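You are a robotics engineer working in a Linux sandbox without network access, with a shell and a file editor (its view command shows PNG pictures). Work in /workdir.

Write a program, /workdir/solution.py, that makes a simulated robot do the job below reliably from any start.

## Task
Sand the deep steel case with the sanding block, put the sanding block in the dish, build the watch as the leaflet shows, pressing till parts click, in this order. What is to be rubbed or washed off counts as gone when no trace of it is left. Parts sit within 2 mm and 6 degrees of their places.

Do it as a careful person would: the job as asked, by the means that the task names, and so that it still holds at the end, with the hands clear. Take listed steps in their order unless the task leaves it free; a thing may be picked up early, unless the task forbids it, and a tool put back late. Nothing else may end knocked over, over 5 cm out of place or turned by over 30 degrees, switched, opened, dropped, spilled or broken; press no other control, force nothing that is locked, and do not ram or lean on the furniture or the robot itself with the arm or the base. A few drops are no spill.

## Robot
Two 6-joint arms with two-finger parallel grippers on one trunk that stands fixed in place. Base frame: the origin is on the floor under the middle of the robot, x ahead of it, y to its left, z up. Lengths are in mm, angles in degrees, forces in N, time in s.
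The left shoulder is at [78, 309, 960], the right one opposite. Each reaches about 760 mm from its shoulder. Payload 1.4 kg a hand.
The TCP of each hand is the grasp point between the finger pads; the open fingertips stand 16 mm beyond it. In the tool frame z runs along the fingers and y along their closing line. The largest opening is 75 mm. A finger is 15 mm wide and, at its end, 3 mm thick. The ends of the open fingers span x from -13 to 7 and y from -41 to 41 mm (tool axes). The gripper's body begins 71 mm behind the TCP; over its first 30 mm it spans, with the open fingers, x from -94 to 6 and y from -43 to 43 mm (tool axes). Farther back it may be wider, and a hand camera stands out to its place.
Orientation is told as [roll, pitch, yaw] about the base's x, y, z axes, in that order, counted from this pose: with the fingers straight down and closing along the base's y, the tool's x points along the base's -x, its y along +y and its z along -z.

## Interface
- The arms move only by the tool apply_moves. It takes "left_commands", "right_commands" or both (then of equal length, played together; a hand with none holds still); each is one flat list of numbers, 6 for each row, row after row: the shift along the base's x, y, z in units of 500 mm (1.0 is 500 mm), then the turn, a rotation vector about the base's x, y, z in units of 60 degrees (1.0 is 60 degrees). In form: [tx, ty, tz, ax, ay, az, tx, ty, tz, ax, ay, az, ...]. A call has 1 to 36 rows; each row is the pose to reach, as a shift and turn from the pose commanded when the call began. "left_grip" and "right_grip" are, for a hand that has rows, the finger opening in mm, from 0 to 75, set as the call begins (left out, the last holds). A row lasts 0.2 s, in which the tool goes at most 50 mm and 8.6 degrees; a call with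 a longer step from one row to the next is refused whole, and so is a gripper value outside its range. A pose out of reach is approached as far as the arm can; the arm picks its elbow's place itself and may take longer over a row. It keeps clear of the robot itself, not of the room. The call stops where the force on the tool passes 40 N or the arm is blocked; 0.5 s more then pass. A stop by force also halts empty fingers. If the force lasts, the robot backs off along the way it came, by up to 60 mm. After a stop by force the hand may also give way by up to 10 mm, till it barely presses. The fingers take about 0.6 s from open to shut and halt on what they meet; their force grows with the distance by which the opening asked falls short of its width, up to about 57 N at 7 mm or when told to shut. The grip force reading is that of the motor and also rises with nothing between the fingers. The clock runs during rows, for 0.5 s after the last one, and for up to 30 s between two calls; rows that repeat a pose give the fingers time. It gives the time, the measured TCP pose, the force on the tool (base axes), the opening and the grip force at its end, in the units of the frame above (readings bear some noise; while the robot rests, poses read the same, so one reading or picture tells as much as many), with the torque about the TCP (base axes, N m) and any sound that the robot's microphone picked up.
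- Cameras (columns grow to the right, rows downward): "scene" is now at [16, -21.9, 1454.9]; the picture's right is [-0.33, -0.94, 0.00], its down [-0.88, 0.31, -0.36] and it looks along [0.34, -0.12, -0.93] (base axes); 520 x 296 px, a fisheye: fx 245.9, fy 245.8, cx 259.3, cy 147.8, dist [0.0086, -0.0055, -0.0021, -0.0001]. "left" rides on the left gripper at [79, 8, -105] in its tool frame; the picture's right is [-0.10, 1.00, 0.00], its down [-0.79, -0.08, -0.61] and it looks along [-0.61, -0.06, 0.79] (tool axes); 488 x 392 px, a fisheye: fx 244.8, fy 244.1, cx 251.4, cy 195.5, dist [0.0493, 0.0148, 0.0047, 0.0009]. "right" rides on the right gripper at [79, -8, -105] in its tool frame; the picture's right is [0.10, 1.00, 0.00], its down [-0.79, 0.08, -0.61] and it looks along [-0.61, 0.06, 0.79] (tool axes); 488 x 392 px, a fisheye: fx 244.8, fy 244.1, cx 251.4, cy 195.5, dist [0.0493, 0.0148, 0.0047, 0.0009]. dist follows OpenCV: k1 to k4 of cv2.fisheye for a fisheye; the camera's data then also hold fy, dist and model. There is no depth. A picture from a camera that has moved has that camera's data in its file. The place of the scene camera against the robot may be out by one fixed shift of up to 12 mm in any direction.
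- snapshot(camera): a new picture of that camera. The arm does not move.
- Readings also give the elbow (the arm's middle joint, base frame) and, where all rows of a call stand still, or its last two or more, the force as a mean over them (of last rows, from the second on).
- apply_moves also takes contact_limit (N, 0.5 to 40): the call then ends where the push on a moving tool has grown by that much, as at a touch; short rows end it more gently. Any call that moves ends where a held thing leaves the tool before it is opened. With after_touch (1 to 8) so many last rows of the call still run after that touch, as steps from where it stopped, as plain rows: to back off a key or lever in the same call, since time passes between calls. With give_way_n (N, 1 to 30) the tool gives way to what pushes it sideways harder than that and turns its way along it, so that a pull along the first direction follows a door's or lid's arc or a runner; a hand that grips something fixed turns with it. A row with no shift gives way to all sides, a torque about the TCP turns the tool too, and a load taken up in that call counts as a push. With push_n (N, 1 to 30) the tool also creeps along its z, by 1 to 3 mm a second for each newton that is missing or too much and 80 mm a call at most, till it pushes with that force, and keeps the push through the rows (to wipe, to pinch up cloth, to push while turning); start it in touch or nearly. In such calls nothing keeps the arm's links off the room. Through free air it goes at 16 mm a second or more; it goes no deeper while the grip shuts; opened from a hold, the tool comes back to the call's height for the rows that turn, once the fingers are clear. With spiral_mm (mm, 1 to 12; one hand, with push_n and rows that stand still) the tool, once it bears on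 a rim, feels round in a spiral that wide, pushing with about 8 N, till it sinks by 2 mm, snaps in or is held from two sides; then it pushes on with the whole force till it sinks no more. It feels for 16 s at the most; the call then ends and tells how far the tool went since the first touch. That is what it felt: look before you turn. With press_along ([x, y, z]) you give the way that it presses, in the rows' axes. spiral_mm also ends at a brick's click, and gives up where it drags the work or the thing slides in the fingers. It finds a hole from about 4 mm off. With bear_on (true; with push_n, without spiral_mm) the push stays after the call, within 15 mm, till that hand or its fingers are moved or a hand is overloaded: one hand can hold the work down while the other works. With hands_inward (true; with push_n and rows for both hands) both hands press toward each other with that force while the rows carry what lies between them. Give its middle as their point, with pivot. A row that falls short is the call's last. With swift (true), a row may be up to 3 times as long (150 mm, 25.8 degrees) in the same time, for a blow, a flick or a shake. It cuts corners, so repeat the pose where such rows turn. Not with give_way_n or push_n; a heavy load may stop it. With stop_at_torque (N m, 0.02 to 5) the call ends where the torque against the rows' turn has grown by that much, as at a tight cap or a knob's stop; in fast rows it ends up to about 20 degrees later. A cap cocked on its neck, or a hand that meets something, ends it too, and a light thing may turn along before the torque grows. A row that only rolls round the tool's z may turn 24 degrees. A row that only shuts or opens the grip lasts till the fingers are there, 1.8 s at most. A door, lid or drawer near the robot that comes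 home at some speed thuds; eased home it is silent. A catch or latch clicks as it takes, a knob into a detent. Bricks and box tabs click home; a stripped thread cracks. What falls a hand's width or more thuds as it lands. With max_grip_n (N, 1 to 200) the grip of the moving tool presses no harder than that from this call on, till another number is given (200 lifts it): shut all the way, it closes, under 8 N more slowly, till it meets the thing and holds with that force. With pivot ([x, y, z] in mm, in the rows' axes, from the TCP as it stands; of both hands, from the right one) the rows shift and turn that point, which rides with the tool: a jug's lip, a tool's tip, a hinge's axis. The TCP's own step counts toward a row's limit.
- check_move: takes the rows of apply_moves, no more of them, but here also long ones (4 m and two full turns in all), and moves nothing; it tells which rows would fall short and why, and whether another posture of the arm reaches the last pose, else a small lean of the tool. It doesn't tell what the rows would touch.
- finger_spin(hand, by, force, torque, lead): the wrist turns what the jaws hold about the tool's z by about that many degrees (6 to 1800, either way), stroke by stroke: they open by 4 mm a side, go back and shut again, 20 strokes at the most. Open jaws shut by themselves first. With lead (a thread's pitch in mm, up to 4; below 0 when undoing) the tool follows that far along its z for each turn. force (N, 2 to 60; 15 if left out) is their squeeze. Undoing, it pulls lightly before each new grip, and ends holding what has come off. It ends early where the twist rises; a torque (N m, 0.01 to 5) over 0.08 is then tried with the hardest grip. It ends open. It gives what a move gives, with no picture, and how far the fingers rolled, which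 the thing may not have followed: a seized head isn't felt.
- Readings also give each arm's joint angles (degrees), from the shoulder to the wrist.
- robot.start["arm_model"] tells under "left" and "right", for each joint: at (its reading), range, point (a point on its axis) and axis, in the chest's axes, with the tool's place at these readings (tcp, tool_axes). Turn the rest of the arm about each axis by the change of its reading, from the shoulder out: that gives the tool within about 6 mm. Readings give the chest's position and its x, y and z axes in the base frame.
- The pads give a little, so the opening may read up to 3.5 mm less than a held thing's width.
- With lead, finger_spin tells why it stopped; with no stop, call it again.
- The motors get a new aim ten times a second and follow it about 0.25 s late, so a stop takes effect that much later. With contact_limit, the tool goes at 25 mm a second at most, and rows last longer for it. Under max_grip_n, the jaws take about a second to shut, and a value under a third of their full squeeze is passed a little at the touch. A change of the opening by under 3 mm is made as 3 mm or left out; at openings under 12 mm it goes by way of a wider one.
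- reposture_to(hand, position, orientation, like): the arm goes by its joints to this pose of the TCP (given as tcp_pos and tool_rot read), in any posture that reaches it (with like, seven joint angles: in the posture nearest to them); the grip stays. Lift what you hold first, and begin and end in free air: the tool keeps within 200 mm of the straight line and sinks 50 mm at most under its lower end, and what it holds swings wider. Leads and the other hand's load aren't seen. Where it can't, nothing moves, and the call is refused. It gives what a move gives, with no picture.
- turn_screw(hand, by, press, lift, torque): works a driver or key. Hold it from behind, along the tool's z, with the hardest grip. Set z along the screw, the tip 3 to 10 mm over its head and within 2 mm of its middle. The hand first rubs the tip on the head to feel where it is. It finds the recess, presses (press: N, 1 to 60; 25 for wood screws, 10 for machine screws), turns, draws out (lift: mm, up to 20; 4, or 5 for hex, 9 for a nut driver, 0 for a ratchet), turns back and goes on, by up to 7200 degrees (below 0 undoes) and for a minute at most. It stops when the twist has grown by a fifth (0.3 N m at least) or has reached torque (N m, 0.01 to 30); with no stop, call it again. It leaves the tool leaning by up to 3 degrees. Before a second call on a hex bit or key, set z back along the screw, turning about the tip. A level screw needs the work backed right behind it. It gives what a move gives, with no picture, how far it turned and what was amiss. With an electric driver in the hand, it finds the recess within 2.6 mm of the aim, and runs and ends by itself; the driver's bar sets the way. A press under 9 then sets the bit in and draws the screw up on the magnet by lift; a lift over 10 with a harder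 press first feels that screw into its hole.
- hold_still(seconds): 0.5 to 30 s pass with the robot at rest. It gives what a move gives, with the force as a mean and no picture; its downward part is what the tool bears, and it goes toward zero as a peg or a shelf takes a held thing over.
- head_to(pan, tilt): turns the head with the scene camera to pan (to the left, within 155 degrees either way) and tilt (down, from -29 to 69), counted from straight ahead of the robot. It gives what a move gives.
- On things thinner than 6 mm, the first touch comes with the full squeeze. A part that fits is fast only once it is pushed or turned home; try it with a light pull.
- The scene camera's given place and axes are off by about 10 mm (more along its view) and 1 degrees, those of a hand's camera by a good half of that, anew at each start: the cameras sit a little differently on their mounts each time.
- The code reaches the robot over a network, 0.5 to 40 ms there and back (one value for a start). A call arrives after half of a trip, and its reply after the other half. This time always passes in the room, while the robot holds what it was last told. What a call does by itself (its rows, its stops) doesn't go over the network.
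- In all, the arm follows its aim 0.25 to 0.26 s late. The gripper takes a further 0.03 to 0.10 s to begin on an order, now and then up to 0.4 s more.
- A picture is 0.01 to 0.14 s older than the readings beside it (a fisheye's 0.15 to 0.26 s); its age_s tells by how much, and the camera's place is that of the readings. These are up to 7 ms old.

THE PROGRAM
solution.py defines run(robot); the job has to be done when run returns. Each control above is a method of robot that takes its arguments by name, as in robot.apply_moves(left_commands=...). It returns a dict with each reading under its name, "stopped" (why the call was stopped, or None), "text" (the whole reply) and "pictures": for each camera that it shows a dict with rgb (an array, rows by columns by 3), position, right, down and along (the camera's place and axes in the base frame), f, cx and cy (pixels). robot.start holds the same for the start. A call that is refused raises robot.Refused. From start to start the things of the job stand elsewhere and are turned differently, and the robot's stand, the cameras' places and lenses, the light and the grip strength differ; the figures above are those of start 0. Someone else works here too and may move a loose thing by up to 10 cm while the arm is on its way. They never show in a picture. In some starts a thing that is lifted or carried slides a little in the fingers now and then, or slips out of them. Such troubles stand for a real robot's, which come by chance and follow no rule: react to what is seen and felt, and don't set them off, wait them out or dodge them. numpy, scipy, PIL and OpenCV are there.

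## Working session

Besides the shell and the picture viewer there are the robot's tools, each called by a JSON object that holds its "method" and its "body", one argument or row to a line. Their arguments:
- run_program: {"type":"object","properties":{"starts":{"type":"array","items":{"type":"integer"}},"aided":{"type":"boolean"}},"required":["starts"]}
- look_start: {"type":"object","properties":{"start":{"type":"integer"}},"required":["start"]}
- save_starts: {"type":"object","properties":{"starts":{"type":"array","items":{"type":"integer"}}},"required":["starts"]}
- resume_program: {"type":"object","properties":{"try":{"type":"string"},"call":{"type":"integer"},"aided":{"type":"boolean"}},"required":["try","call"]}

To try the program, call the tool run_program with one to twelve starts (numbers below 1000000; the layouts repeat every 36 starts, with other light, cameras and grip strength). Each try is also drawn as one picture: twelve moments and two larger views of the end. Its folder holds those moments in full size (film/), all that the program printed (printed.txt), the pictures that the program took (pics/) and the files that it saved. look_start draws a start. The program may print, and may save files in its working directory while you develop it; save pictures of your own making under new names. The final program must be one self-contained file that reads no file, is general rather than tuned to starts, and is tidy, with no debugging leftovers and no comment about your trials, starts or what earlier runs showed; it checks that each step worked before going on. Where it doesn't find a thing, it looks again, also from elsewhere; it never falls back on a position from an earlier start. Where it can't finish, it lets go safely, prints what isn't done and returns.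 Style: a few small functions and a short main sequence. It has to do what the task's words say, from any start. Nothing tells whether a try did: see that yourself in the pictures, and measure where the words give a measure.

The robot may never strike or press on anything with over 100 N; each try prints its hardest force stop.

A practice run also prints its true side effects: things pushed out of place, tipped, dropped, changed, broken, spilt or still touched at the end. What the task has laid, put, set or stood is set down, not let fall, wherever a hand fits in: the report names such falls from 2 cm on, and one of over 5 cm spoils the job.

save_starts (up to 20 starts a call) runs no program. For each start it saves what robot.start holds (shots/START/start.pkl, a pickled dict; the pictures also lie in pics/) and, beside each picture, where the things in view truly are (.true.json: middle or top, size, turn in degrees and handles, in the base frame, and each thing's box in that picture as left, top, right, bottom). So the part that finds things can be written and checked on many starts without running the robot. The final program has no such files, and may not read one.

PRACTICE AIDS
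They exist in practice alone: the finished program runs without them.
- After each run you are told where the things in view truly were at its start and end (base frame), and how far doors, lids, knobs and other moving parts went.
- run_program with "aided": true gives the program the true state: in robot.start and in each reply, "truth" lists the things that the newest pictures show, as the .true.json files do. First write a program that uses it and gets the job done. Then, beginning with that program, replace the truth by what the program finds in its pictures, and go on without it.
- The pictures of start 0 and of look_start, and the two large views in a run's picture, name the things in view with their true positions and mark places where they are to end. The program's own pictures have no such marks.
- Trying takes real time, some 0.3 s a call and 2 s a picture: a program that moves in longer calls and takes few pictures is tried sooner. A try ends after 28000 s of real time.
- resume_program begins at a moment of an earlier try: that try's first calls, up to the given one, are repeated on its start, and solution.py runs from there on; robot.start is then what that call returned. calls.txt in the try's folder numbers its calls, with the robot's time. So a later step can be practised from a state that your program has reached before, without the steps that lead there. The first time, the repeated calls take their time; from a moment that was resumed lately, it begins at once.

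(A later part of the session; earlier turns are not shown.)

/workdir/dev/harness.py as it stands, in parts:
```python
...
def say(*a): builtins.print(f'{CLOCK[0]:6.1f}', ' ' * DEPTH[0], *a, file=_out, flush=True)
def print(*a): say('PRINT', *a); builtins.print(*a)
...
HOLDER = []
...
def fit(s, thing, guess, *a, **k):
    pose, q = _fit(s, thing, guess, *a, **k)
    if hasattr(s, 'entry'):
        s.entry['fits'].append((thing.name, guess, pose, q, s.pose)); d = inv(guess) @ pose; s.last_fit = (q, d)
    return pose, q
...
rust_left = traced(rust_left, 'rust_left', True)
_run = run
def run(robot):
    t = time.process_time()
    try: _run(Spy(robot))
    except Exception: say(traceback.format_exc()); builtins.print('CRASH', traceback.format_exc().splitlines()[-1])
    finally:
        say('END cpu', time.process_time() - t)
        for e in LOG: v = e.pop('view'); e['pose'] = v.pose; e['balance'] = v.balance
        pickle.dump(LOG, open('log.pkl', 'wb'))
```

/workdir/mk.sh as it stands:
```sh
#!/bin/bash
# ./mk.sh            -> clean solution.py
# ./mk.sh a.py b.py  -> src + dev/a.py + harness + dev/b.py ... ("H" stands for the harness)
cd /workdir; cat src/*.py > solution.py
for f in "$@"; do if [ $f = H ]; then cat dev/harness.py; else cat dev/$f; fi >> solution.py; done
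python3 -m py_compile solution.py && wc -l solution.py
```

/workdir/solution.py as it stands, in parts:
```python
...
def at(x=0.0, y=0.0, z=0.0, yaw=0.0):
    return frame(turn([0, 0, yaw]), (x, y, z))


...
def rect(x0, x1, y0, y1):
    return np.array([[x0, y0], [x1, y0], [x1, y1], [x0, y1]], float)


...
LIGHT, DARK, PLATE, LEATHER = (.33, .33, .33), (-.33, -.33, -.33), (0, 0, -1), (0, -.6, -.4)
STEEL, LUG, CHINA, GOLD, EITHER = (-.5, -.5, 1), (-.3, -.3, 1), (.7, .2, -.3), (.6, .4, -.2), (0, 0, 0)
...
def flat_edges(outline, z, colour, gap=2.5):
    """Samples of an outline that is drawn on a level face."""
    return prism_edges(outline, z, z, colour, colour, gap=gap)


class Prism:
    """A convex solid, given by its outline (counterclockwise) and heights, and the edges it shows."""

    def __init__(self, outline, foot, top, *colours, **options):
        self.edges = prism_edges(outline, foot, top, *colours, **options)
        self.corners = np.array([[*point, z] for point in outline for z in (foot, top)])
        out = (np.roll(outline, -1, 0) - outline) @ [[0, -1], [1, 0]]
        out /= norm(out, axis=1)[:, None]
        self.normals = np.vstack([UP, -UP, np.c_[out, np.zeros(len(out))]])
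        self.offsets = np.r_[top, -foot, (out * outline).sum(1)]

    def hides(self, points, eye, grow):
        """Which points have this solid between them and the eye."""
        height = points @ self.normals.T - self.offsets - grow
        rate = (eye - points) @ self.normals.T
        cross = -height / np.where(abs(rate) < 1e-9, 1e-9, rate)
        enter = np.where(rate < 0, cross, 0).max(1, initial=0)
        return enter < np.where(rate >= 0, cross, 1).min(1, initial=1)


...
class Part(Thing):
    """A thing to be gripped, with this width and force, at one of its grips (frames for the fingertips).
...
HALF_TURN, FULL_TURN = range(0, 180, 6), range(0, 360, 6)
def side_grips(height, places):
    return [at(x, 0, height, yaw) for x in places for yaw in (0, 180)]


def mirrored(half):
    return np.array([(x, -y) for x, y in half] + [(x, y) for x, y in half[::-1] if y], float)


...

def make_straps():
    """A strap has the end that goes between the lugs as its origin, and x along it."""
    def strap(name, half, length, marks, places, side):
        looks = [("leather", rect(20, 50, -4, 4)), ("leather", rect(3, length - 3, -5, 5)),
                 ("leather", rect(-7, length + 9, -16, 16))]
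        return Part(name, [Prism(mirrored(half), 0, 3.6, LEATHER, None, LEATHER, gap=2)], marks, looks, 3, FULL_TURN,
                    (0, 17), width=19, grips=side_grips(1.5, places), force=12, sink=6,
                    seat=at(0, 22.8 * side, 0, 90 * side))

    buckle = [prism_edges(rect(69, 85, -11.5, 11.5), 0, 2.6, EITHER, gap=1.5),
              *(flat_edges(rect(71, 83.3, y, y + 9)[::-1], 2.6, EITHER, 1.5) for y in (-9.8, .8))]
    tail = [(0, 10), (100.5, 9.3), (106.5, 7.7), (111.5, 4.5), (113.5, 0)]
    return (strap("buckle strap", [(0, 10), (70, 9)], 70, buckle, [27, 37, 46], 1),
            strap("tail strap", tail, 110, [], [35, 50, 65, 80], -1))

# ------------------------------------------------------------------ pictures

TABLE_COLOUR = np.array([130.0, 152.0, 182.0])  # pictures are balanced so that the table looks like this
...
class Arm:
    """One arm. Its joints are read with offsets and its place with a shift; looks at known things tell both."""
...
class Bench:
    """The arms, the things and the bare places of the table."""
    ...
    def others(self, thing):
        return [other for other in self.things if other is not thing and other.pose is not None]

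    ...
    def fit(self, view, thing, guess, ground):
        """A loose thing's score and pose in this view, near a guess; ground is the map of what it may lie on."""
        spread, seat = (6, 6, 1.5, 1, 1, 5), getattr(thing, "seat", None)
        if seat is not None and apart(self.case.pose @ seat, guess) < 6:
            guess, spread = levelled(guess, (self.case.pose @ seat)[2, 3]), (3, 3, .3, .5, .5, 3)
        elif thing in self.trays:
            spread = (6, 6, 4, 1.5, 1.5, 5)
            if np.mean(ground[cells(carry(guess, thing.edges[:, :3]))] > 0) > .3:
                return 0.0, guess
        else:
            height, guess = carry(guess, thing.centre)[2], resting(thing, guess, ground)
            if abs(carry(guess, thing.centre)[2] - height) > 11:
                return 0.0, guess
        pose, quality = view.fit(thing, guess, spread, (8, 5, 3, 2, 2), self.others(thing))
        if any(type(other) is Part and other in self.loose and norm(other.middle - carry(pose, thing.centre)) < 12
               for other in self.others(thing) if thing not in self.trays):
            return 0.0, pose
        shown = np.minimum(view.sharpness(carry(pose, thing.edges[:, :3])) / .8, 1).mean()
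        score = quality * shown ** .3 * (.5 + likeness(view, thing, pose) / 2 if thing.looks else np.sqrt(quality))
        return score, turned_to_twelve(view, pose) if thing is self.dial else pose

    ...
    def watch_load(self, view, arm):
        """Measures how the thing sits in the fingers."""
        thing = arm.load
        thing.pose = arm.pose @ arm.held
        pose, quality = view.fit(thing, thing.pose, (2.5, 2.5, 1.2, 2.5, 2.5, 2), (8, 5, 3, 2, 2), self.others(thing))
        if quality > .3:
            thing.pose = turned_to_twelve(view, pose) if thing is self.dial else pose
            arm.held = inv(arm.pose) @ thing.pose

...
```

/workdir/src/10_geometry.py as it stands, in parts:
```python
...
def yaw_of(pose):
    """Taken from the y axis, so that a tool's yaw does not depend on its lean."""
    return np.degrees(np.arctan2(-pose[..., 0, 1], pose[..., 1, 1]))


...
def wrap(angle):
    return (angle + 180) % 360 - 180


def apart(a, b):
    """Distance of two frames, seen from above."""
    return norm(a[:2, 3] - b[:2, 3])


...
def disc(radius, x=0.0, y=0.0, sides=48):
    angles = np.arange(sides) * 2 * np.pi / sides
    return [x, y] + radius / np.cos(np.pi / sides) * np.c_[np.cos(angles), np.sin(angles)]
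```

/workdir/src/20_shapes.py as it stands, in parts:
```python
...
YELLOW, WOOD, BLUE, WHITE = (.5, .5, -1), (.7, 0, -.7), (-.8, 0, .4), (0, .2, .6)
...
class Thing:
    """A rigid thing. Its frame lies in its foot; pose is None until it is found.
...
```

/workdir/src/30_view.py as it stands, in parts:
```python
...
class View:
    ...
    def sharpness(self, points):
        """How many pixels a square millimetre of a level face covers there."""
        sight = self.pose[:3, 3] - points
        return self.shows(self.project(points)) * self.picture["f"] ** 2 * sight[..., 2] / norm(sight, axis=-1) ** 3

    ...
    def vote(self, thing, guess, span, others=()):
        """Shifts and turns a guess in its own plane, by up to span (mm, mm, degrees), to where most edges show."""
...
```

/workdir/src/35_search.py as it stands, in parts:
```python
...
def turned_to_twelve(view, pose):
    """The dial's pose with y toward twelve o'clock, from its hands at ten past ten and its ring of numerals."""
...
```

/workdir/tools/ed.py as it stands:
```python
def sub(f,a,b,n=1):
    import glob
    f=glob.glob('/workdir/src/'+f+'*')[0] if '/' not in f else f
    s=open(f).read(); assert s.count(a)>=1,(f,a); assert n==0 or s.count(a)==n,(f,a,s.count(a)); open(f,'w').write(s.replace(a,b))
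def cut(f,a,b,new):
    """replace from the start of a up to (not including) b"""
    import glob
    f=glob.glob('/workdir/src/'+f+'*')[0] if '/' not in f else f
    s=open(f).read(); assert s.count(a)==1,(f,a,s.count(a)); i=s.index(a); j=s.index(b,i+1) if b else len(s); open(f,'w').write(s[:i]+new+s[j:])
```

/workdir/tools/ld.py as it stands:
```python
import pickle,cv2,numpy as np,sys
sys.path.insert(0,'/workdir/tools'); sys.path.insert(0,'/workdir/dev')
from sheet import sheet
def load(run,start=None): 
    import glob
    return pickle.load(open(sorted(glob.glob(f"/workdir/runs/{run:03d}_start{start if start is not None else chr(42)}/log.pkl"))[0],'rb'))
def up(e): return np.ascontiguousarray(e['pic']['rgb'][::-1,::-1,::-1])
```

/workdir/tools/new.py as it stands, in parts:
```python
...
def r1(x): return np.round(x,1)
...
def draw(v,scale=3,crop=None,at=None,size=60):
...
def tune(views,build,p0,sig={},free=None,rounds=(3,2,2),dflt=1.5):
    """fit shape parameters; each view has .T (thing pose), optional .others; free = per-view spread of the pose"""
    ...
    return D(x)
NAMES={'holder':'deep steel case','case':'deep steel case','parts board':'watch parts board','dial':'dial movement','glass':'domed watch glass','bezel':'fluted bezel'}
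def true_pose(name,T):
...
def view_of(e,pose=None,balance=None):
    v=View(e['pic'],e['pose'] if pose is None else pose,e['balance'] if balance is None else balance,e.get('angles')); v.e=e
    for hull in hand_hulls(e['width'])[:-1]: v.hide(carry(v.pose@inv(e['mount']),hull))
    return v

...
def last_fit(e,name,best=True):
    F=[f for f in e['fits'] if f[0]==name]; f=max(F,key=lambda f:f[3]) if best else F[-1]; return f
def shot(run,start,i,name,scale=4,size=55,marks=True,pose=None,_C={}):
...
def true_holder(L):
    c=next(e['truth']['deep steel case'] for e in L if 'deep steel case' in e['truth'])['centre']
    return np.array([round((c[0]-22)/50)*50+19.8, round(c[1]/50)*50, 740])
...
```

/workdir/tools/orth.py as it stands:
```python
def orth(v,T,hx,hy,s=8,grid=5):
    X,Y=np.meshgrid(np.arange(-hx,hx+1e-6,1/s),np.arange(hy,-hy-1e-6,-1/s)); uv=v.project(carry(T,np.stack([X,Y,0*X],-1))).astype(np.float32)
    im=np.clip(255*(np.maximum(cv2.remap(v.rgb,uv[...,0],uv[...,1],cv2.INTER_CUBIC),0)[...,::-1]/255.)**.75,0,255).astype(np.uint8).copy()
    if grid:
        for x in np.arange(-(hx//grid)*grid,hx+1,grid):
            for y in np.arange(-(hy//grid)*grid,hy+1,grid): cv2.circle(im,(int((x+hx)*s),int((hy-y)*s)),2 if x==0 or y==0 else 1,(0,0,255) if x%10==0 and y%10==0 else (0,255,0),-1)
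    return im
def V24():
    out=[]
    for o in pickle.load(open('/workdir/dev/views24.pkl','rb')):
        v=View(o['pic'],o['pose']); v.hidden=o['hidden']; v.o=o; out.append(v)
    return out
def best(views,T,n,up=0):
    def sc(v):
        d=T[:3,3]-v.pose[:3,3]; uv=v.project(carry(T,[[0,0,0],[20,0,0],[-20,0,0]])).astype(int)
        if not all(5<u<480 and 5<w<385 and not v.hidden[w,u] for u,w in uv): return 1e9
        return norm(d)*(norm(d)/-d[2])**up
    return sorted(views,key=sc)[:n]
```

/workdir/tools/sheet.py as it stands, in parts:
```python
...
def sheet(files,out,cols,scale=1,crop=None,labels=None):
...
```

View /workdir/v/a.png

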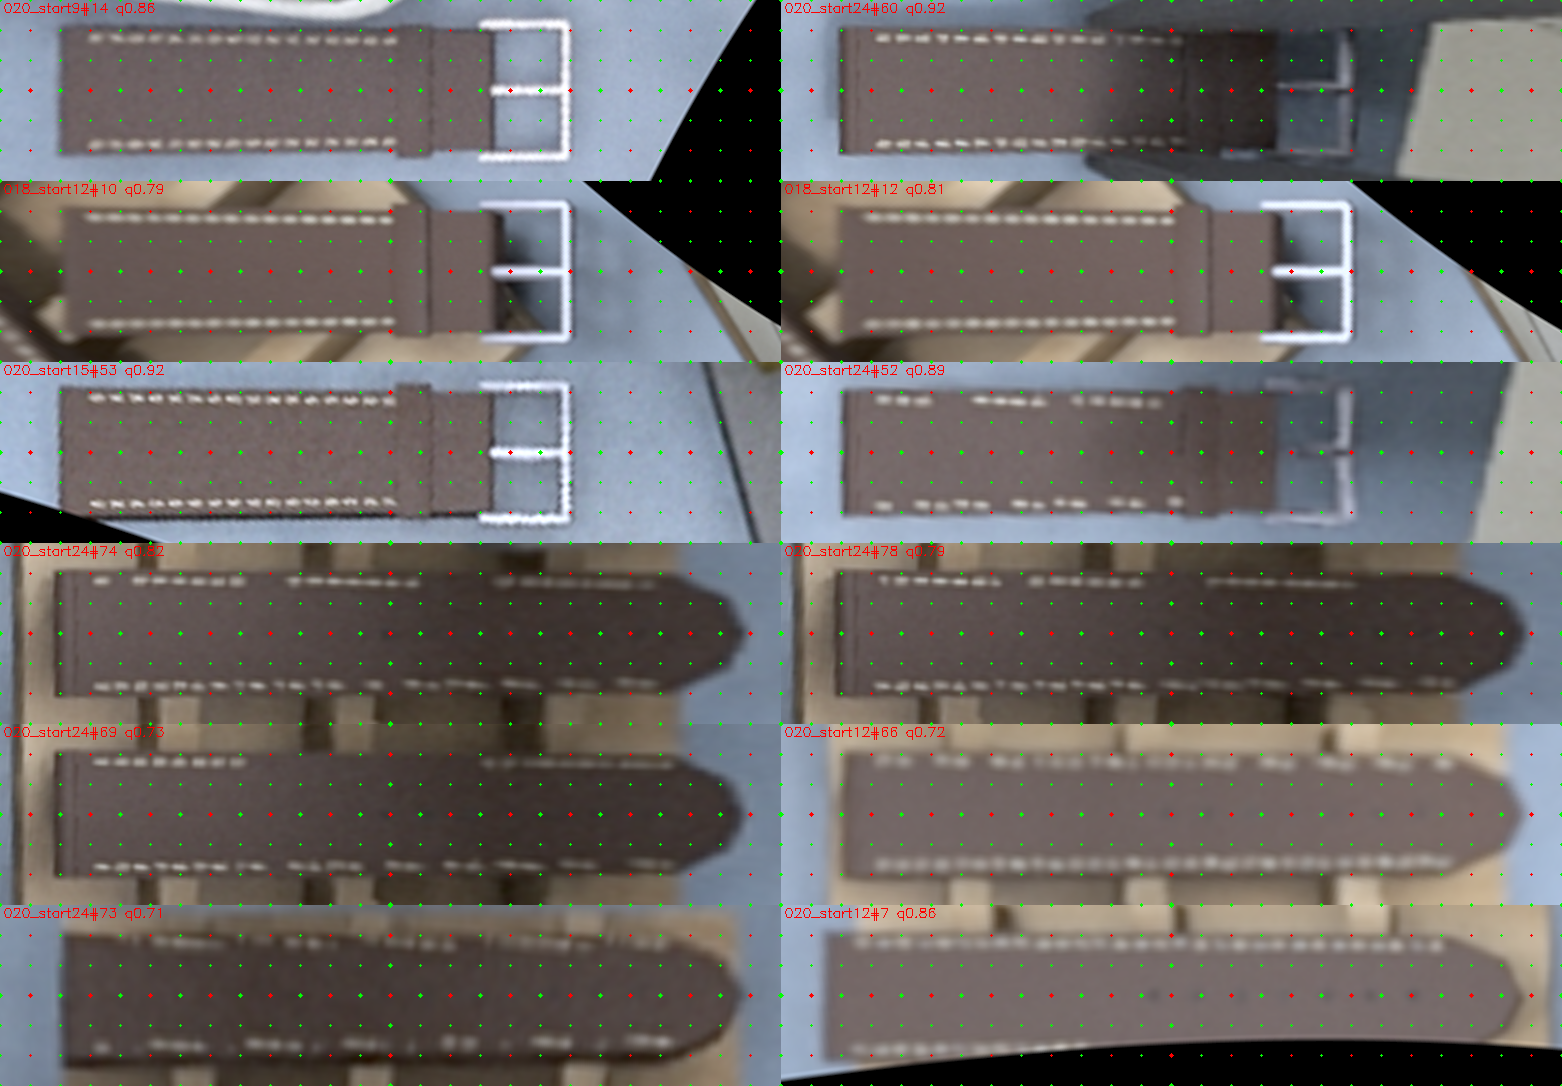

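```bash
cd /workdir && cat > /tmp/e.py <<'E'
exec(open('tools/ed.py').read())
sub('20','''class Prism:''','''def line_edges(start, end, z, colour, half_width=.7):
    """Samples of both sides of a thin line on a level face."""
    side = np.subtract(end, start)[::-1] * [1, -1] * half_width / norm(np.subtract(end, start))
    return flat_edges(np.array([start + side, end + side, end - side, start - side]), z, colour, 2)


class Prism:''')
cut('25','def make_straps','','''def make_straps():
    """A strap has the end that goes between the lugs as its origin, and x along it."""
    def strap(name, half, seam, marks, places, side):
        length = half[-1][0]
        stitches = [line_edges((6, 8.8 * y), (seam[0], seam[1] * y), 3.8, LIGHT) for y in (1, -1)]
        looks = [("leather", rect(20, 50, -4, 4)), ("leather", rect(3, length - 5, -5, 5)),
                 ("leather", rect(-7, length + 7, -16, 16))]
        return Part(name, [Prism(mirrored(half), 0, 3.8, LEATHER, None, LEATHER, gap=2)], stitches + marks, looks, 3,
                    FULL_TURN, (0, 17), width=20, grips=side_grips(1.5, places), force=12, sink=6,
                    seat=at(0, 22.8 * side, 0, 90 * side))

    buckle = [line_edges(start, end, 3.2, EITHER) for start, end in
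              (((72, 11), (84, 11)), ((72, -11), (84, -11)), ((73, 0), (83, 0)), ((84.2, -11), (84.2, 11)))]
    tail = [(0, 10.75), (100.4, 10.25), (106.7, 7.9), (111.4, 5.1), (114, 0)]
    return (strap("buckle strap", [(0, 10.8), (72.2, 10.1)], (56, 8.3), buckle, [22, 30, 38, 46], 1),
            strap("tail strap", tail, (100, 8.15), [], [30, 42, 54, 66, 80], -1))
''')
sub('50','''        pose, quality = view.fit(thing, guess, spread, (8, 5, 3, 2, 2), self.others(thing))
''','''        guess = view.vote(thing, guess, (7, 7, 5 * (thing not in self.round_parts)), self.others(thing))
        pose, quality = view.fit(thing, guess, spread, (4, 3, 2, 2), self.others(thing))
''')
sub('50','''        thing.pose = arm.pose @ arm.held
        pose, quality = view.fit(thing, thing.pose, (2.5, 2.5, 1.2, 2.5, 2.5, 2), (8, 5, 3, 2, 2), self.others(thing))
''','''        thing.pose = arm.pose @ arm.held
        guess = view.vote(thing, thing.pose, (5, 5, 4 * (thing not in self.round_parts)), self.others(thing))
        pose, quality = view.fit(thing, guess, (2.5, 2.5, 1.2, 2.5, 2.5, 2), (4, 3, 2, 2), self.others(thing))
''')
H='/workdir/dev/harness.py'
sub(H,'''_run = run
''','''STATES = []; STEP = [0]; _persist = persist
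def state_of(b):
    return dict(call=CALLS[0], step=STEP[0], clock=CLOCK[0], holder=HOLDER[:], start=b.start0, bare=np.packbits(b.bare), active=b.active and b.active.side,
        loose=[t.name for t in b.loose], things={t.name: {k: v for k, v in vars(t).items() if k in ('pose', 'fitted')} for t in b.things},
        arms=[{k: (v and v.name if k == 'load' else list(v) if isinstance(v, list) else v) for k, v in vars(a).items() if k not in ('robot', 'chain')} for a in b.arms])
def persist(step, *a, **k):
    if [f.name for f in traceback.extract_stack()].count('persist') > 1 or traceback.extract_stack()[-2].name != 'run': return _persist(step, *a, **k)
    STEP[0] += 1
    if RESUME and STEP[0] < RESUME['step']: return
    if STEP[0] > LAST_STEP: return
    STATES.append(state_of(BENCH[0])); say(f'STEP {STEP[0]} @{CALLS[0]}')
    return _persist(step, *a, **k)
RESUME = None; LAST_STEP = 99
_init2 = Bench.__init__
def init2(s, robot):
    if not RESUME:
        s.start0 = {k: v for k, v in robot.start.items() if k in ('arm_model', 'chest position')}; return _init2(s, robot)
    R = RESUME; robot.start = {**robot.start, **R['start'], 'pictures': {'left': 0, 'right': 0}}; s.start0 = R['start']
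    f, n = Arm.find_mount, Arm.note; Arm.find_mount = lambda a, p: None; Arm.note = lambda a, r: setattr(a, 'read', None)
    _init2(s, robot); Arm.find_mount, Arm.note = f, n
    T = {t.name: t for t in s.things}; HOLDER[:] = R['holder']; CALLS[0] = R['call']; CLOCK[0] = R['clock']
    for n, d in R['things'].items(): vars(T[n]).update(d)
    for a, d in zip(s.arms, R['arms']): vars(a).update(d); a.load = a.load and T[a.load]
    s.loose = [T[n] for n in R['loose']]; s.bare = np.unpackbits(R['bare'])[:s.bare.size].reshape(s.bare.shape); s.active = next((a for a in s.arms if a.side == R['active']), None)
Bench.__init__ = init2
_run = run
''')
sub(H,"        pickle.dump(LOG, open('log.pkl', 'wb'))","        pickle.dump(LOG, open('log.pkl', 'wb')); pickle.dump(STATES, open('states.pkl', 'wb'))")
E
sed -i "s/    s=open(f).read(); assert s.count(a)==1,(f,a,s.count(a)); i=s.index(a)/    s=open(f).read(); assert s.count(a)==1,(f,a,s.count(a)); i=s.index(a)/" tools/ed.py; python3 /tmp/e.py
cat > rs <<'E'
#!/bin/bash
# ./rs RUN START STEP [LAST_STEP] : append the saved state to solution.py (after ./mk.sh ... H) and tell the call number
cd /workdir; python3 - "$@" <<'P'
import sys,pickle,zlib,base64
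run,start,step=map(int,sys.argv[1:4]); S=[s for s in pickle.load(open(f'runs/{run:03d}_start{start}/states.pkl','rb')) if s['step']==step][0]
open('solution.py','a').write(f"\nimport zlib,base64\nRESUME=pickle.loads(zlib.decompress(base64.b64decode({base64.b64encode(zlib.compress(pickle.dumps(S)))!r})))\nLAST_STEP={sys.argv[4] if len(sys.argv)>4 else 99}\n")
print(f'try {run:03d}_start{start} call',S['call'])
P
E
chmod +x rs; head -5 runs/020_start24/calls.txt; tail -2 runs/020_start24/calls.txt; cat dev/o1.py
```

```text
1 8.2 s apply_moves
2 12.3 s apply_moves
3 19.0 s apply_moves
4 19.1 s snapshot
5 24.9 s apply_moves
284 765.0 s apply_moves
285 769.1 s apply_moves
exec(open('/workdir/tools/new.py').read())
import time
def one(a):
    L=load(*a); L=[e for e in L if e['tag'].startswith('survey')]; H=L[-1]['things']['holder']; H0=true_holder(L); T=merged(L)
    b=fake_bench(H); V=[view_of(e) for e in L]; t=time.process_time(); out=[]
    for th in b.loose:
        S=[]; f=b.fit; b.fit=lambda *a:(S.append(f(*a)),S[-1])[1]; b.detect(V,th); del b.fit
        E=err(th.name,th.pose,T,H,H0); S.sort(key=lambda s:-s[0])
        nxt=[s[0] for s in S if apart(s[1],S[0][1])>20][:1]
        bad=E is None or norm(E[:2])>8 or abs(E[2])>5 or abs(E[3])>8
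        out.append(f"{th.name[:6]} {S[0][0] if S else 0:.2f}/{nxt[0] if nxt else 0:.2f}"+(f" !{None if E is None else np.round(E).astype(int)}" if bad else ''))
    return f'{a[1]} {time.process_time()-t:.0f}s '+' '.join(out)
if __name__=='__main__':
    from multiprocessing import Pool
    jobs=[(int(r),int(d.split('start')[1])) for r in sys.argv[1:] for d in sorted(glob.glob(f'/workdir/runs/{int(r):03d}_start*'))]
    for s in Pool(2).imap(one,jobs): print(s)
```

```bash
cd /workdir && ./lg 20 12 '> drop_in dial' 40 1 arrive; cat > dev/p1.py <<'E'
exec(open('/workdir/tools/new.py').read())
ims=[]
for st in (12,15,24,9):
    L=load(20,st)
    for n in ('movement ring','dial'):
        i=[i for i,e in enumerate(L) if e['tag'].endswith('drop_in/lay_on_case') and e['things'][n] is not None and apart(e['things'][n],e['things']['case'])<5 and (n=='dial' or apart(e['things']['dial'],e['things']['case'])>5)][0]
        f=last_fit(L[i],n,False); print(st,i,n,f[3],r1((inv(L[i]['things']['case'])@f[2])[:3,3]),L[i]['tag'])
        im=shot(20,st,i,n,scale=4,size=45,pose=f[2]); ims.append(im)
sheet(ims,'/workdir/v/a.png',4,1)
E
python3 dev/p1.py
```

```text
 220 > drop_in dial @78
 220 > take dial 0.00 None @78
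 220 route dial left tool (7.9 146.8 37.3 y-123.5 t7.9) lean 8 goal 0 cpu 0.1
 235.1 detect dial ok #24 0.94 q 0.98 next [] (5.3 147.4 16.9 y-79 t0.4) T[7 146 17..24 y-168 t0] E[-1.9 1.4 0.5 -1.0d]
 235.1 look #24 left (5.1 145.1 47.1 y-123.3 t8.0) holder 0.56 shift [0 0 0]
 235.1 detect dial any ok #24 0.94 q 0.98 next [0.11] (5.3 147.4 16.8 y-79 t0.4) T[7 146 17..24 y-168 t0] E[-1.9 1.3 0.4 -1.0d]
 235.1 route dial left tool (4.8 146.4 37.3 y-124 t7.9) lean 8 goal 0 cpu 0.1
 238.9 detect parts board ok #25 0.72 q 0.88 next [] (-18.2 184.3 -0.1 y81.6 t1.1) T[-15 185 0..19 y-98 t0] E[-3.2 -0.7 0.4 -0.4d]
 238.9 detect dial ok #25 0.70 q 0.88 next [] (5 145.7 16.8 y-79.5 t0.5) T[7 146 17..24 y-168 t0] E[-2.1 -0.4 0.4 -1.5d]
 238.9 detect bezel ok #25 0.75 q 0.97 next [] (-50.6 153.7 17.8 y0 t0.3) T[-48 154 17..24 y-98 t0] E[-2.8 -0.3 1.3]
 238.9 look #25 left (3.6 145.4 21 y-124 t8.0) holder 0.40 shift [0 0 0]
 242.7 detect parts board ok #26 0.74 q 0.91 next [] (-18 184.8 -0.1 y81.6 t1.3) T[-15 185 0..19 y-98 t0] E[-3 -0.2 0.4 -0.4d]
 242.7 detect dial ok #26 0.79 q 0.94 next [] (5.2 145.9 16.3 y-80.5 t0.4) T[7 146 17..24 y-168 t0] E[-2 -0.1 -0.1 -2.5d]
 242.7 detect bezel ok #26 0.73 q 0.94 next [] (-50.3 154.1 17.8 y0 t0.4) T[-48 154 17..24 y-98 t0] E[-2.5 0.1 1.3]
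 242.7 look #26 left (1.9 142.7 20.9 y-124.4 t8.1) holder 0.49 shift [0 0 0]
 247.2 detect bezel ok #27 0.73 q 0.89 next [] (-50.2 154.7 18.7 y0 t0.4) T[-48 154 17..24 y-98 t0] E[-2.4 0.7 2.2]
 247.2 look #27 left (0.1 143.8 34.3 y-124.6 t8.1) holder 0.61 shift [0 0 0] | load q 0.94 d [-0.2 -0.6 0.3][-0.3 0.5 1.5] at (2.7 147.5 31 y-79.1 t1.5) T[5 148 31..38 y-168 t1] E[-2.5 -0.5 -0.4 -1.1d
 247.2 route dial left tool (1.6 145.4 50.1 y-124.6 t8.1) lean 8 goal 0 cpu 0.0
 247.2 > land left case (0 0 10 y0 t0.0) 1.00 @90
 258.2 look #28 left (3 -1.2 47.9 y-45.1 t8.1) holder 0.83 shift [0.1 1 -0.8] | load q 1.00 d [-0.1 0.1 0.2][-0.1 -0.4 0.5] at (-0.4 2.1 44.9 y0.9 t0.3) T[-1 2 43..52 y-89 t1] E[0.4 0.1 0.5 -0.1d]
 264.3 look #29 left (2.7 -2.5 37.4 y-45.9 t8.0) holder 0.87 shift [-0.7 1.5 -0] | load q 1.00 d [0 -0.1 -0][0.1 0.2 -0.5] at (-0.6 0.8 34.4 y-0.4 t0.0) T[1 0 33..41 y-90 t1] E[-1.8 0.8 1 -0.4d]
 264.3 > let_go left @99
 268.7 detect dial ok #30 0.71 q 0.81 next [] (-3.2 2.8 31.7 y-2.9 t0.0) T[-1 1 24..31 y-91 t0] E[-2.4 1.8 7.3 -1.9d]
 268.7 look #30 left (3.2 -3.3 56.3 y-45.5 t8.2) holder 0.78 shift [0.5 -1.3 0.1]
 268.7 ! drop_in Trouble('the dial is not in the case')
 268.7 PRINT trying again: the dial is not in the case
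 268.7 > drop_in dial @103
 268.7 > take dial 0.00 None @103
 268.7 route dial left tool (-2.5 2 52.2 y-47.9 t8.0) lean 8 goal 0 cpu 0.2
 270.9 detect dial ok #31 0.61 q 0.77 next [] (-3 3.3 31.7 y-3.9 t0.0) T[-1 1 24..31 y-91 t0] E[-2.2 2.3 7.3 -2.9d]
 270.9 look #31 left (-2.7 1.8 43.8 y-48.3 t7.8) holder 0.82 shift [-0.4 -0.3 -0.1]
 270.9 detect dial any ok #31 0.64 q 0.81 next [0.08] (-3 3.3 31.7 y-3.9 t0.0) T[-1 1 24..31 y-91 t0] E[-2.2 2.3 7.3 -2.9d]
 270.9 route dial left tool (-2.3 2.5 52.2 y-48.9 t8.0) lean 8 goal 0 cpu 0.2
 280.3 detect dial ok #32 0.49 q 0.67 next [] (-2.6 3.7 31.7 y-4.9 t0.0) T[-1 1 24..31 y-91 t0] E[-1.8 2.7 7.3 -3.9d]
 280.3 look #32 left (0.7 0.3 39.3 y-49.2 t8.6) holder 0.82 shift [0.5 1 0]
 286.4 detect dial ok #33 0.59 q 0.77 next [] (-3.2 3.1 31.7 y-4.9 t0.0) T[-1 1 24..31 y-91 t0] E[-2.4 2.1 7.3 -3.9d]
 286.4 look #33 left (-2.3 0.7 36.7 y-50.2 t7.9) holder 0.77 shift [-0.7 -0.2 0.6]
 292.7 ! take Trouble('the fingers missed the dial')
 292.7 ! drop_in Trouble('the fingers missed the dial')
 292.7 PRINT trying again: the fingers missed the dial
12 23 movement ring 0.9264705882352942 [-0.3  0.3  2.8] drop_in/lay_on_case
12 30 dial 0.4772727272727273 [ 0.7 -0.   3.2] drop_in/lay_on_case
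15 21 movement ring 0.8 [-0.3  0.6  2.3] drop_in/lay_on_case
15 29 dial 0.47368421052631576 [0.6 0.8 2.9] drop_in/lay_on_case
24 21 movement ring 0.7246376811594203 [0.5 0.2 2.6] drop_in/lay_on_case
24 28 dial 0.7857142857142857 [-0.2 -1.3  2.7] drop_in/lay_on_case
9 25 movement ring 0.921875 [0.4 1.  2.5] drop_in/lay_on_case
9 36 dial 0.5714285714285714 [-0.6  1.3  2.8] drop_in/lay_on_case
```

View /workdir/v/a.png

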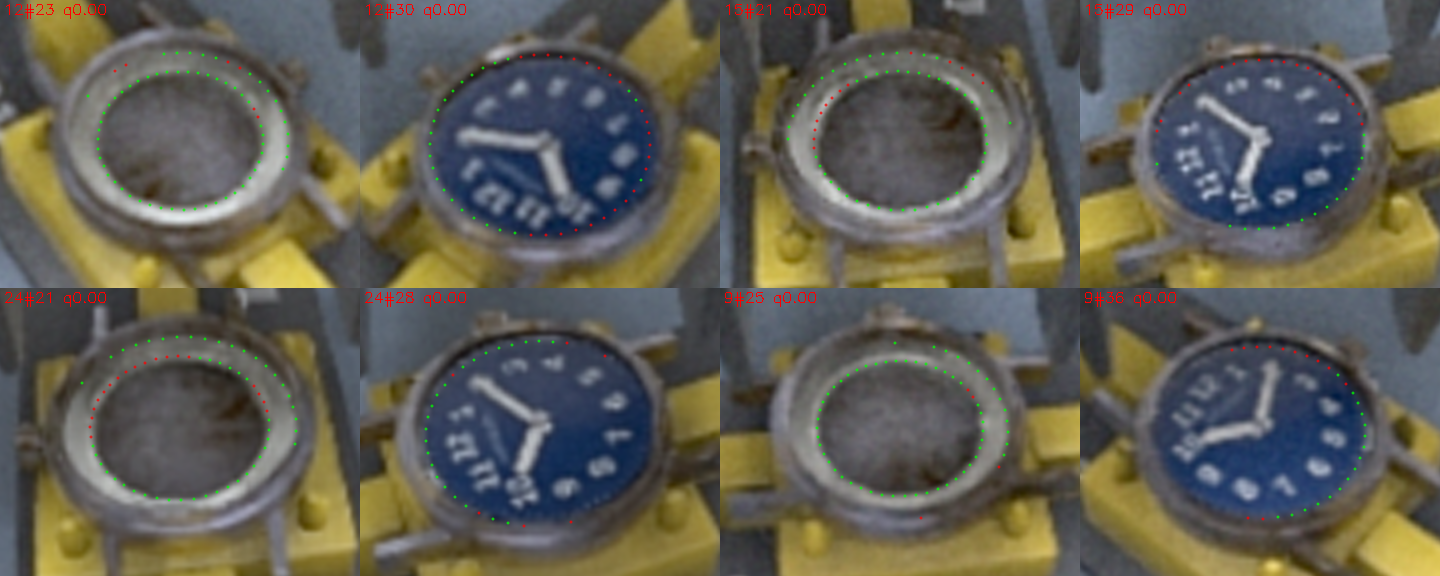

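```bash
cd /workdir && cat dev/e11.py | head -70; cat > dev/yaws.py <<'E'
exec(open('/workdir/tools/new.py').read())
for st in sys.argv[2:]:
    L=load(int(sys.argv[1]),int(st)); H=true_holder(L); last=None; print('start',st)
    for i,e in enumerate(L):
        T=e['truth']; c=T.get('deep steel case'); d=T.get('dial movement')
        if not c or not d or 'centre' not in d or 'centre' not in c: continue
        if norm(np.subtract(d['centre'],c['centre'])[:2])>10: continue
        s=f"case {np.subtract(c['centre'],H)[:2].round(1)} {c['yaw']} dial {d['yaw']} z{d['foot_top_z'][0]-740}"
        if s!=last: print('  ',i,e['tag'][-30:],e['load'],s)
        last=s
E
python3 dev/yaws.py 20 24 9
```

```text
CASEM=prism(circle(22),24,30,(-.4,-.4,1),None,(-.4,-.4,1))
PARTS=[('movement ring',RING,(-35,28),37,4.5,2.2,27),('dial movement',DIAL,(35,28),37,6,1.8,20),('domed watch glass',GLASS,(-35,-28),40,3,2.2,10),('fluted bezel',BEZEL,(35,-28),46,7,4,39)]
def go(robot):
    var=variant(robot); L=Arm(robot,'left'); T={t['name']:t for t in robot.start['truth'] if 'centre' in t}
    R=Arm(robot,'right'); R.move(at(300,-350,960)@tip(0,0))
    holder=at(*T['deep steel case']['centre'][:2],TABLE); board=tpose(T['watch parts board']); P=8
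    for k,(name,model,xy,dia,h,depth,press) in enumerate(PARTS):
        say('=====',name)
        az0=-60 if k==1 else -20; az1=az0+(100 if k==1 else 0)
        part=at(*carry(board,[*xy,17]),0)
        L.move(at(0,0,max(0,TABLE+80-L.pose[2,3]))@L.pose); L.move(part@at(0,0,50)@tip(az0,P),grip=dia+10)
        if k: L.error=e_board
        v=L.look('b0'); B,q=v.fit(BOARD,board,reaches=(24,16,10,6,3,2,2)); L.anchor(v,B,board); say('board',r2(B[:3,3]-board[:3,3]),r2(q))
        L.move(part@at(0,0,h+10)@tip(az0,P))
        v=L.look('b1'); B,q=v.fit(BOARD,board,reaches=(5,3,2,2)); L.anchor(v,B,board); say('board',r2(B[:3,3]-board[:3,3]),r2(q)); e_board=L.error
        Q,q=v.fit(model,part,sig=(2,2,.1,.1,.1,.1),reaches=(3,2,2)); say('part',r2(Q[:3,3]-part[:3,3]),r2(q))
        G=part@at(0,0,h-depth)@tool(az0,P)@at(-1.5,0,-16)
        L.fine(G,tol=.6)
        L.look('open'); L.grip(0,8,max_grip_n=15,tell='grip'); held=inv(L.pose)@part; L.look('shut'); tr(L,name)
        L.move(at(0,0,12)@L.pose,step=4); L.move(at(0,0,40)@L.pose); L.look('lift'); tr(L,name)
        A=holder@at(0,0,33.5,az1-az0); 
        if k: L.error=e_case
        L.move(at(0,0,25)@A@inv(held))
        sol=lambda:[carry(L.pose@held,drum(dia/2+1,0,h+1))]
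        v=see_holder(L,holder,'h0',solids=sol(),reaches=(24,16,10,6,3,2,2))
        L.move(at(0,0,8)@A@inv(held))
        v=see_holder(L,holder,'h1',solids=sol()); e_case=L.error
        C,q=v.fit(CASEM,holder,sig=(1.5,1.5,.1,.1,.1,.1),reaches=(3,2,2)); say('case',r2(C[:3,3]-holder[:3,3]),r2(q))
        v.hidden=v.mask([carry(L.pose,S) for S in finger_solids(L.width)])
        Q,q=v.fit(model,L.pose@held,sig=(1.5,1.5,.7,3,3,.1),reaches=(3,2,2)); say('in hand',r2(Q[:3,3]-(L.pose@held)[:3,3]),r2(turn_of(Q@inv(L.pose@held))),r2(q)); tr(L,name,'deep steel case')
        off=np.array([(0,0),(-1.2,0),(0,1.2),(1.8,-1.8)][var]); A=at(*off)@A
        L.fine(at(0,0,3.5)@A@inv(held),tol=.6,amp=.8)
        rel=lambda:r2((L.pose@held)[:3,3]-holder[:3,3])
        L.move(at(0,0,-6)@A@inv(held),step=1.5,hold=2,tell='lower'); say('at',rel()); L.look('low'); tr(L,name,'deep steel case')
        L.grip(dia+8,5,tell='open'); L.look('free'); tr(L,name,'deep steel case')
        L.move(at(0,0,25)@L.pose,step=8); L.grip(press); L.look('above'); tr(L,name,'deep steel case')
        if k==1: az1=-20
        S=holder@at(0,0,40)@tool(az1,P)@at(-4,0,-16)
        L.move(at(0,0,10)@S); see_holder(L,holder,'h2'); L.fine(at(0,0,3)@S,tries=1)
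        L.move(at(0,0,-15)@S,step=2,hold=2,tell='touch'); z=lambda:r2(carry(L.pose,[4,0,16])-holder[:3,3]); say('tip',z()); L.look('touch'); tr(L,name,'deep steel case')
        S=L.pose
        for F in (5,10,16,23,30,36):
            ok=L.push(S,(0,0,-F),(4,0,16),tell=f'push {F}'); say('tip',z())
            if not ok or 'click' in L.reply['text']: break
        L.look('pressed'); tr(L,name,'deep steel case')
        L.push(S,(0,0,0),step=12); L.move(at(0,0,30)@L.pose,step=10); L.look('after'); tr(L,name,'deep steel case')
start 24
   25 drop_in/lay_on_case/land dial case [2.2 0. ] -90.0 dial -90.0 z46.0
   26 rop_in/lay_on_case/land/settle dial case [2.2 0. ] -90.0 dial -89.0 z31.0
   27 rop_in/lay_on_case/land/settle dial case [2.2 0. ] -90.0 dial -89.0 z32.0
   28 drop_in/lay_on_case None case [ 2.2 -1. ] -90.0 dial -90.0 z24.0
   33 ick_in/lay_on_case/land/settle glass case [2.2 1. ] -84.0 dial -84.0 z24.0
   34 click_in/lay_on_case None case [2.2 0. ] -85.0 dial -84.0 z24.0
   46 ick_in/lay_on_case/land/settle bezel case [1.2 1. ] -87.0 dial -88.0 z24.0
   50 fit_strap/look_at None case [1.2 0. ] -87.0 dial -88.0 z24.0
   62 ick_in/lay_on_case/land/settle buckle strap case [2.2 0. ] -87.0 dial -88.0 z24.0
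start 9
   32 drop_in/lay_on_case/land dial case [2.2 1. ] -91.0 dial -89.0 z46.0
   33 rop_in/lay_on_case/land/settle dial case [2.2 1. ] -91.0 dial -90.0 z32.0
   34 rop_in/lay_on_case/land/settle dial case [2.2 1. ] -91.0 dial -90.0 z33.0
   35 rop_in/lay_on_case/land/settle dial case [3.2 0. ] -90.0 dial -89.0 z33.0
   36 drop_in/lay_on_case None case [2.2 1. ] -90.0 dial -90.0 z24.0
   41 ick_in/lay_on_case/land/settle glass case [2.2 1. ] -89.0 dial -89.0 z24.0
   52 ick_in/lay_on_case/land/settle bezel case [2.2 0. ] -89.0 dial -89.0 z24.0
```

```bash
cd /workdir && cat > dev/p6.py <<'E'
exec(open('/workdir/tools/new.py').read())
V=[]
for r,st in ((20,24),(20,9),(20,12),(20,15)):
    L=load(r,st)
    for i,e in enumerate(L):
        F=[f for f in e['fits'] if f[0]=='dial']; t=e['truth'].get('dial movement')
        if not F or not t or 'centre' not in t or t['foot_top_z'][0]-740 in (24,25): continue
        f=max(F,key=lambda f:f[3]); v=view_of(e,f[4])
        if f[3]>.85 and v.sharpness(f[2][:3,3])>1.2: v.T=turned_to_twelve(v,f[2]); v.tag=f'{st}#{i}'; v.yaw=t['yaw']+90; V.append(v)
print(len(V))
def B(p):
    u=lambda a:np.array([np.cos(np.radians(a)),np.sin(np.radians(a))])
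    M=[line_edges(2*u(p['a1']),p['l1']*u(p['a1']),p['z1'],LIGHT,p['w1']),line_edges(2*u(p['a2']),p['l2']*u(p['a2']),p['z2'],LIGHT,p['w2'])]
    M+=[line_edges(p['r']*u(90-30*k)-[0,p['h']],p['r']*u(90-30*k)+[0,p['h']],6.35,LIGHT,p['w']) for k in (1,3,4,5,6,7,8,9)]
    return Thing('dial',[Prism(disc(18.05),5.2,6.35,BLUE,BLUE),Prism(disc(13,sides=16),0,5.2)],M)
p=dict(a1=32,l1=14.3,z1=7,w1=.8,a2=146,l2=10.2,z2=7,w2=1,r=13,h=1.4,w=.9)
for k in range(2):
    p=tune(V,B,p,sig=dict(a1=3,a2=3),free=(1,1,1,1,1,3),rounds=(2,2),dflt=.4)
    for v in V: v.T=v.fitted
print(r1([wrap(yaw_of(v.T)-v.yaw) for v in V]))
sheet([orth(v,v.T@at(z=6.35),20,20,s=8) for v in V[::len(V)//4][:4]]+[draw(v,4,at=v.T@at(z=6),size=40) for v in V[::len(V)//4][:4]],'v/a.png',4,1)
E
python3 dev/p6.py
```

```text
37
dial 37 med 0.15 q 0.95 a1=30.41(0.36) l1=14.13(0.14) z1=6.86(0.09) w1=0.95(0.04) a2=145.64(0.56) l2=9.57(0.13) z2=6.70(0.10) w2=1.11(0.04) r=12.77(0.03) h=1.91(0.03) w=1.22(0.03)
dial 37 med 0.15 q 0.95 a1=30.36(0.36) l1=14.11(0.14) z1=6.86(0.09) w1=0.95(0.04) a2=145.43(0.56) l2=9.46(0.12) z2=6.65(0.10) w2=1.11(0.04) r=12.76(0.03) h=1.92(0.03) w=1.23(0.03)
[ 0.2  0.2 -0.  -0.2  0.   0.  -0.1  0.1  0.  -0.  -0.2 -0.  -0.  -0.4 -0.4 -0.4 -0.2 -0.6 -0.3 -0.4 -0.3  0.2 -0.2  0.2 -0.5 -1.  -0.7 -0.7 -0.3 -0.3  0.3  0.3  0.5  0.2 -0.1 -0.9  0.1]
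```

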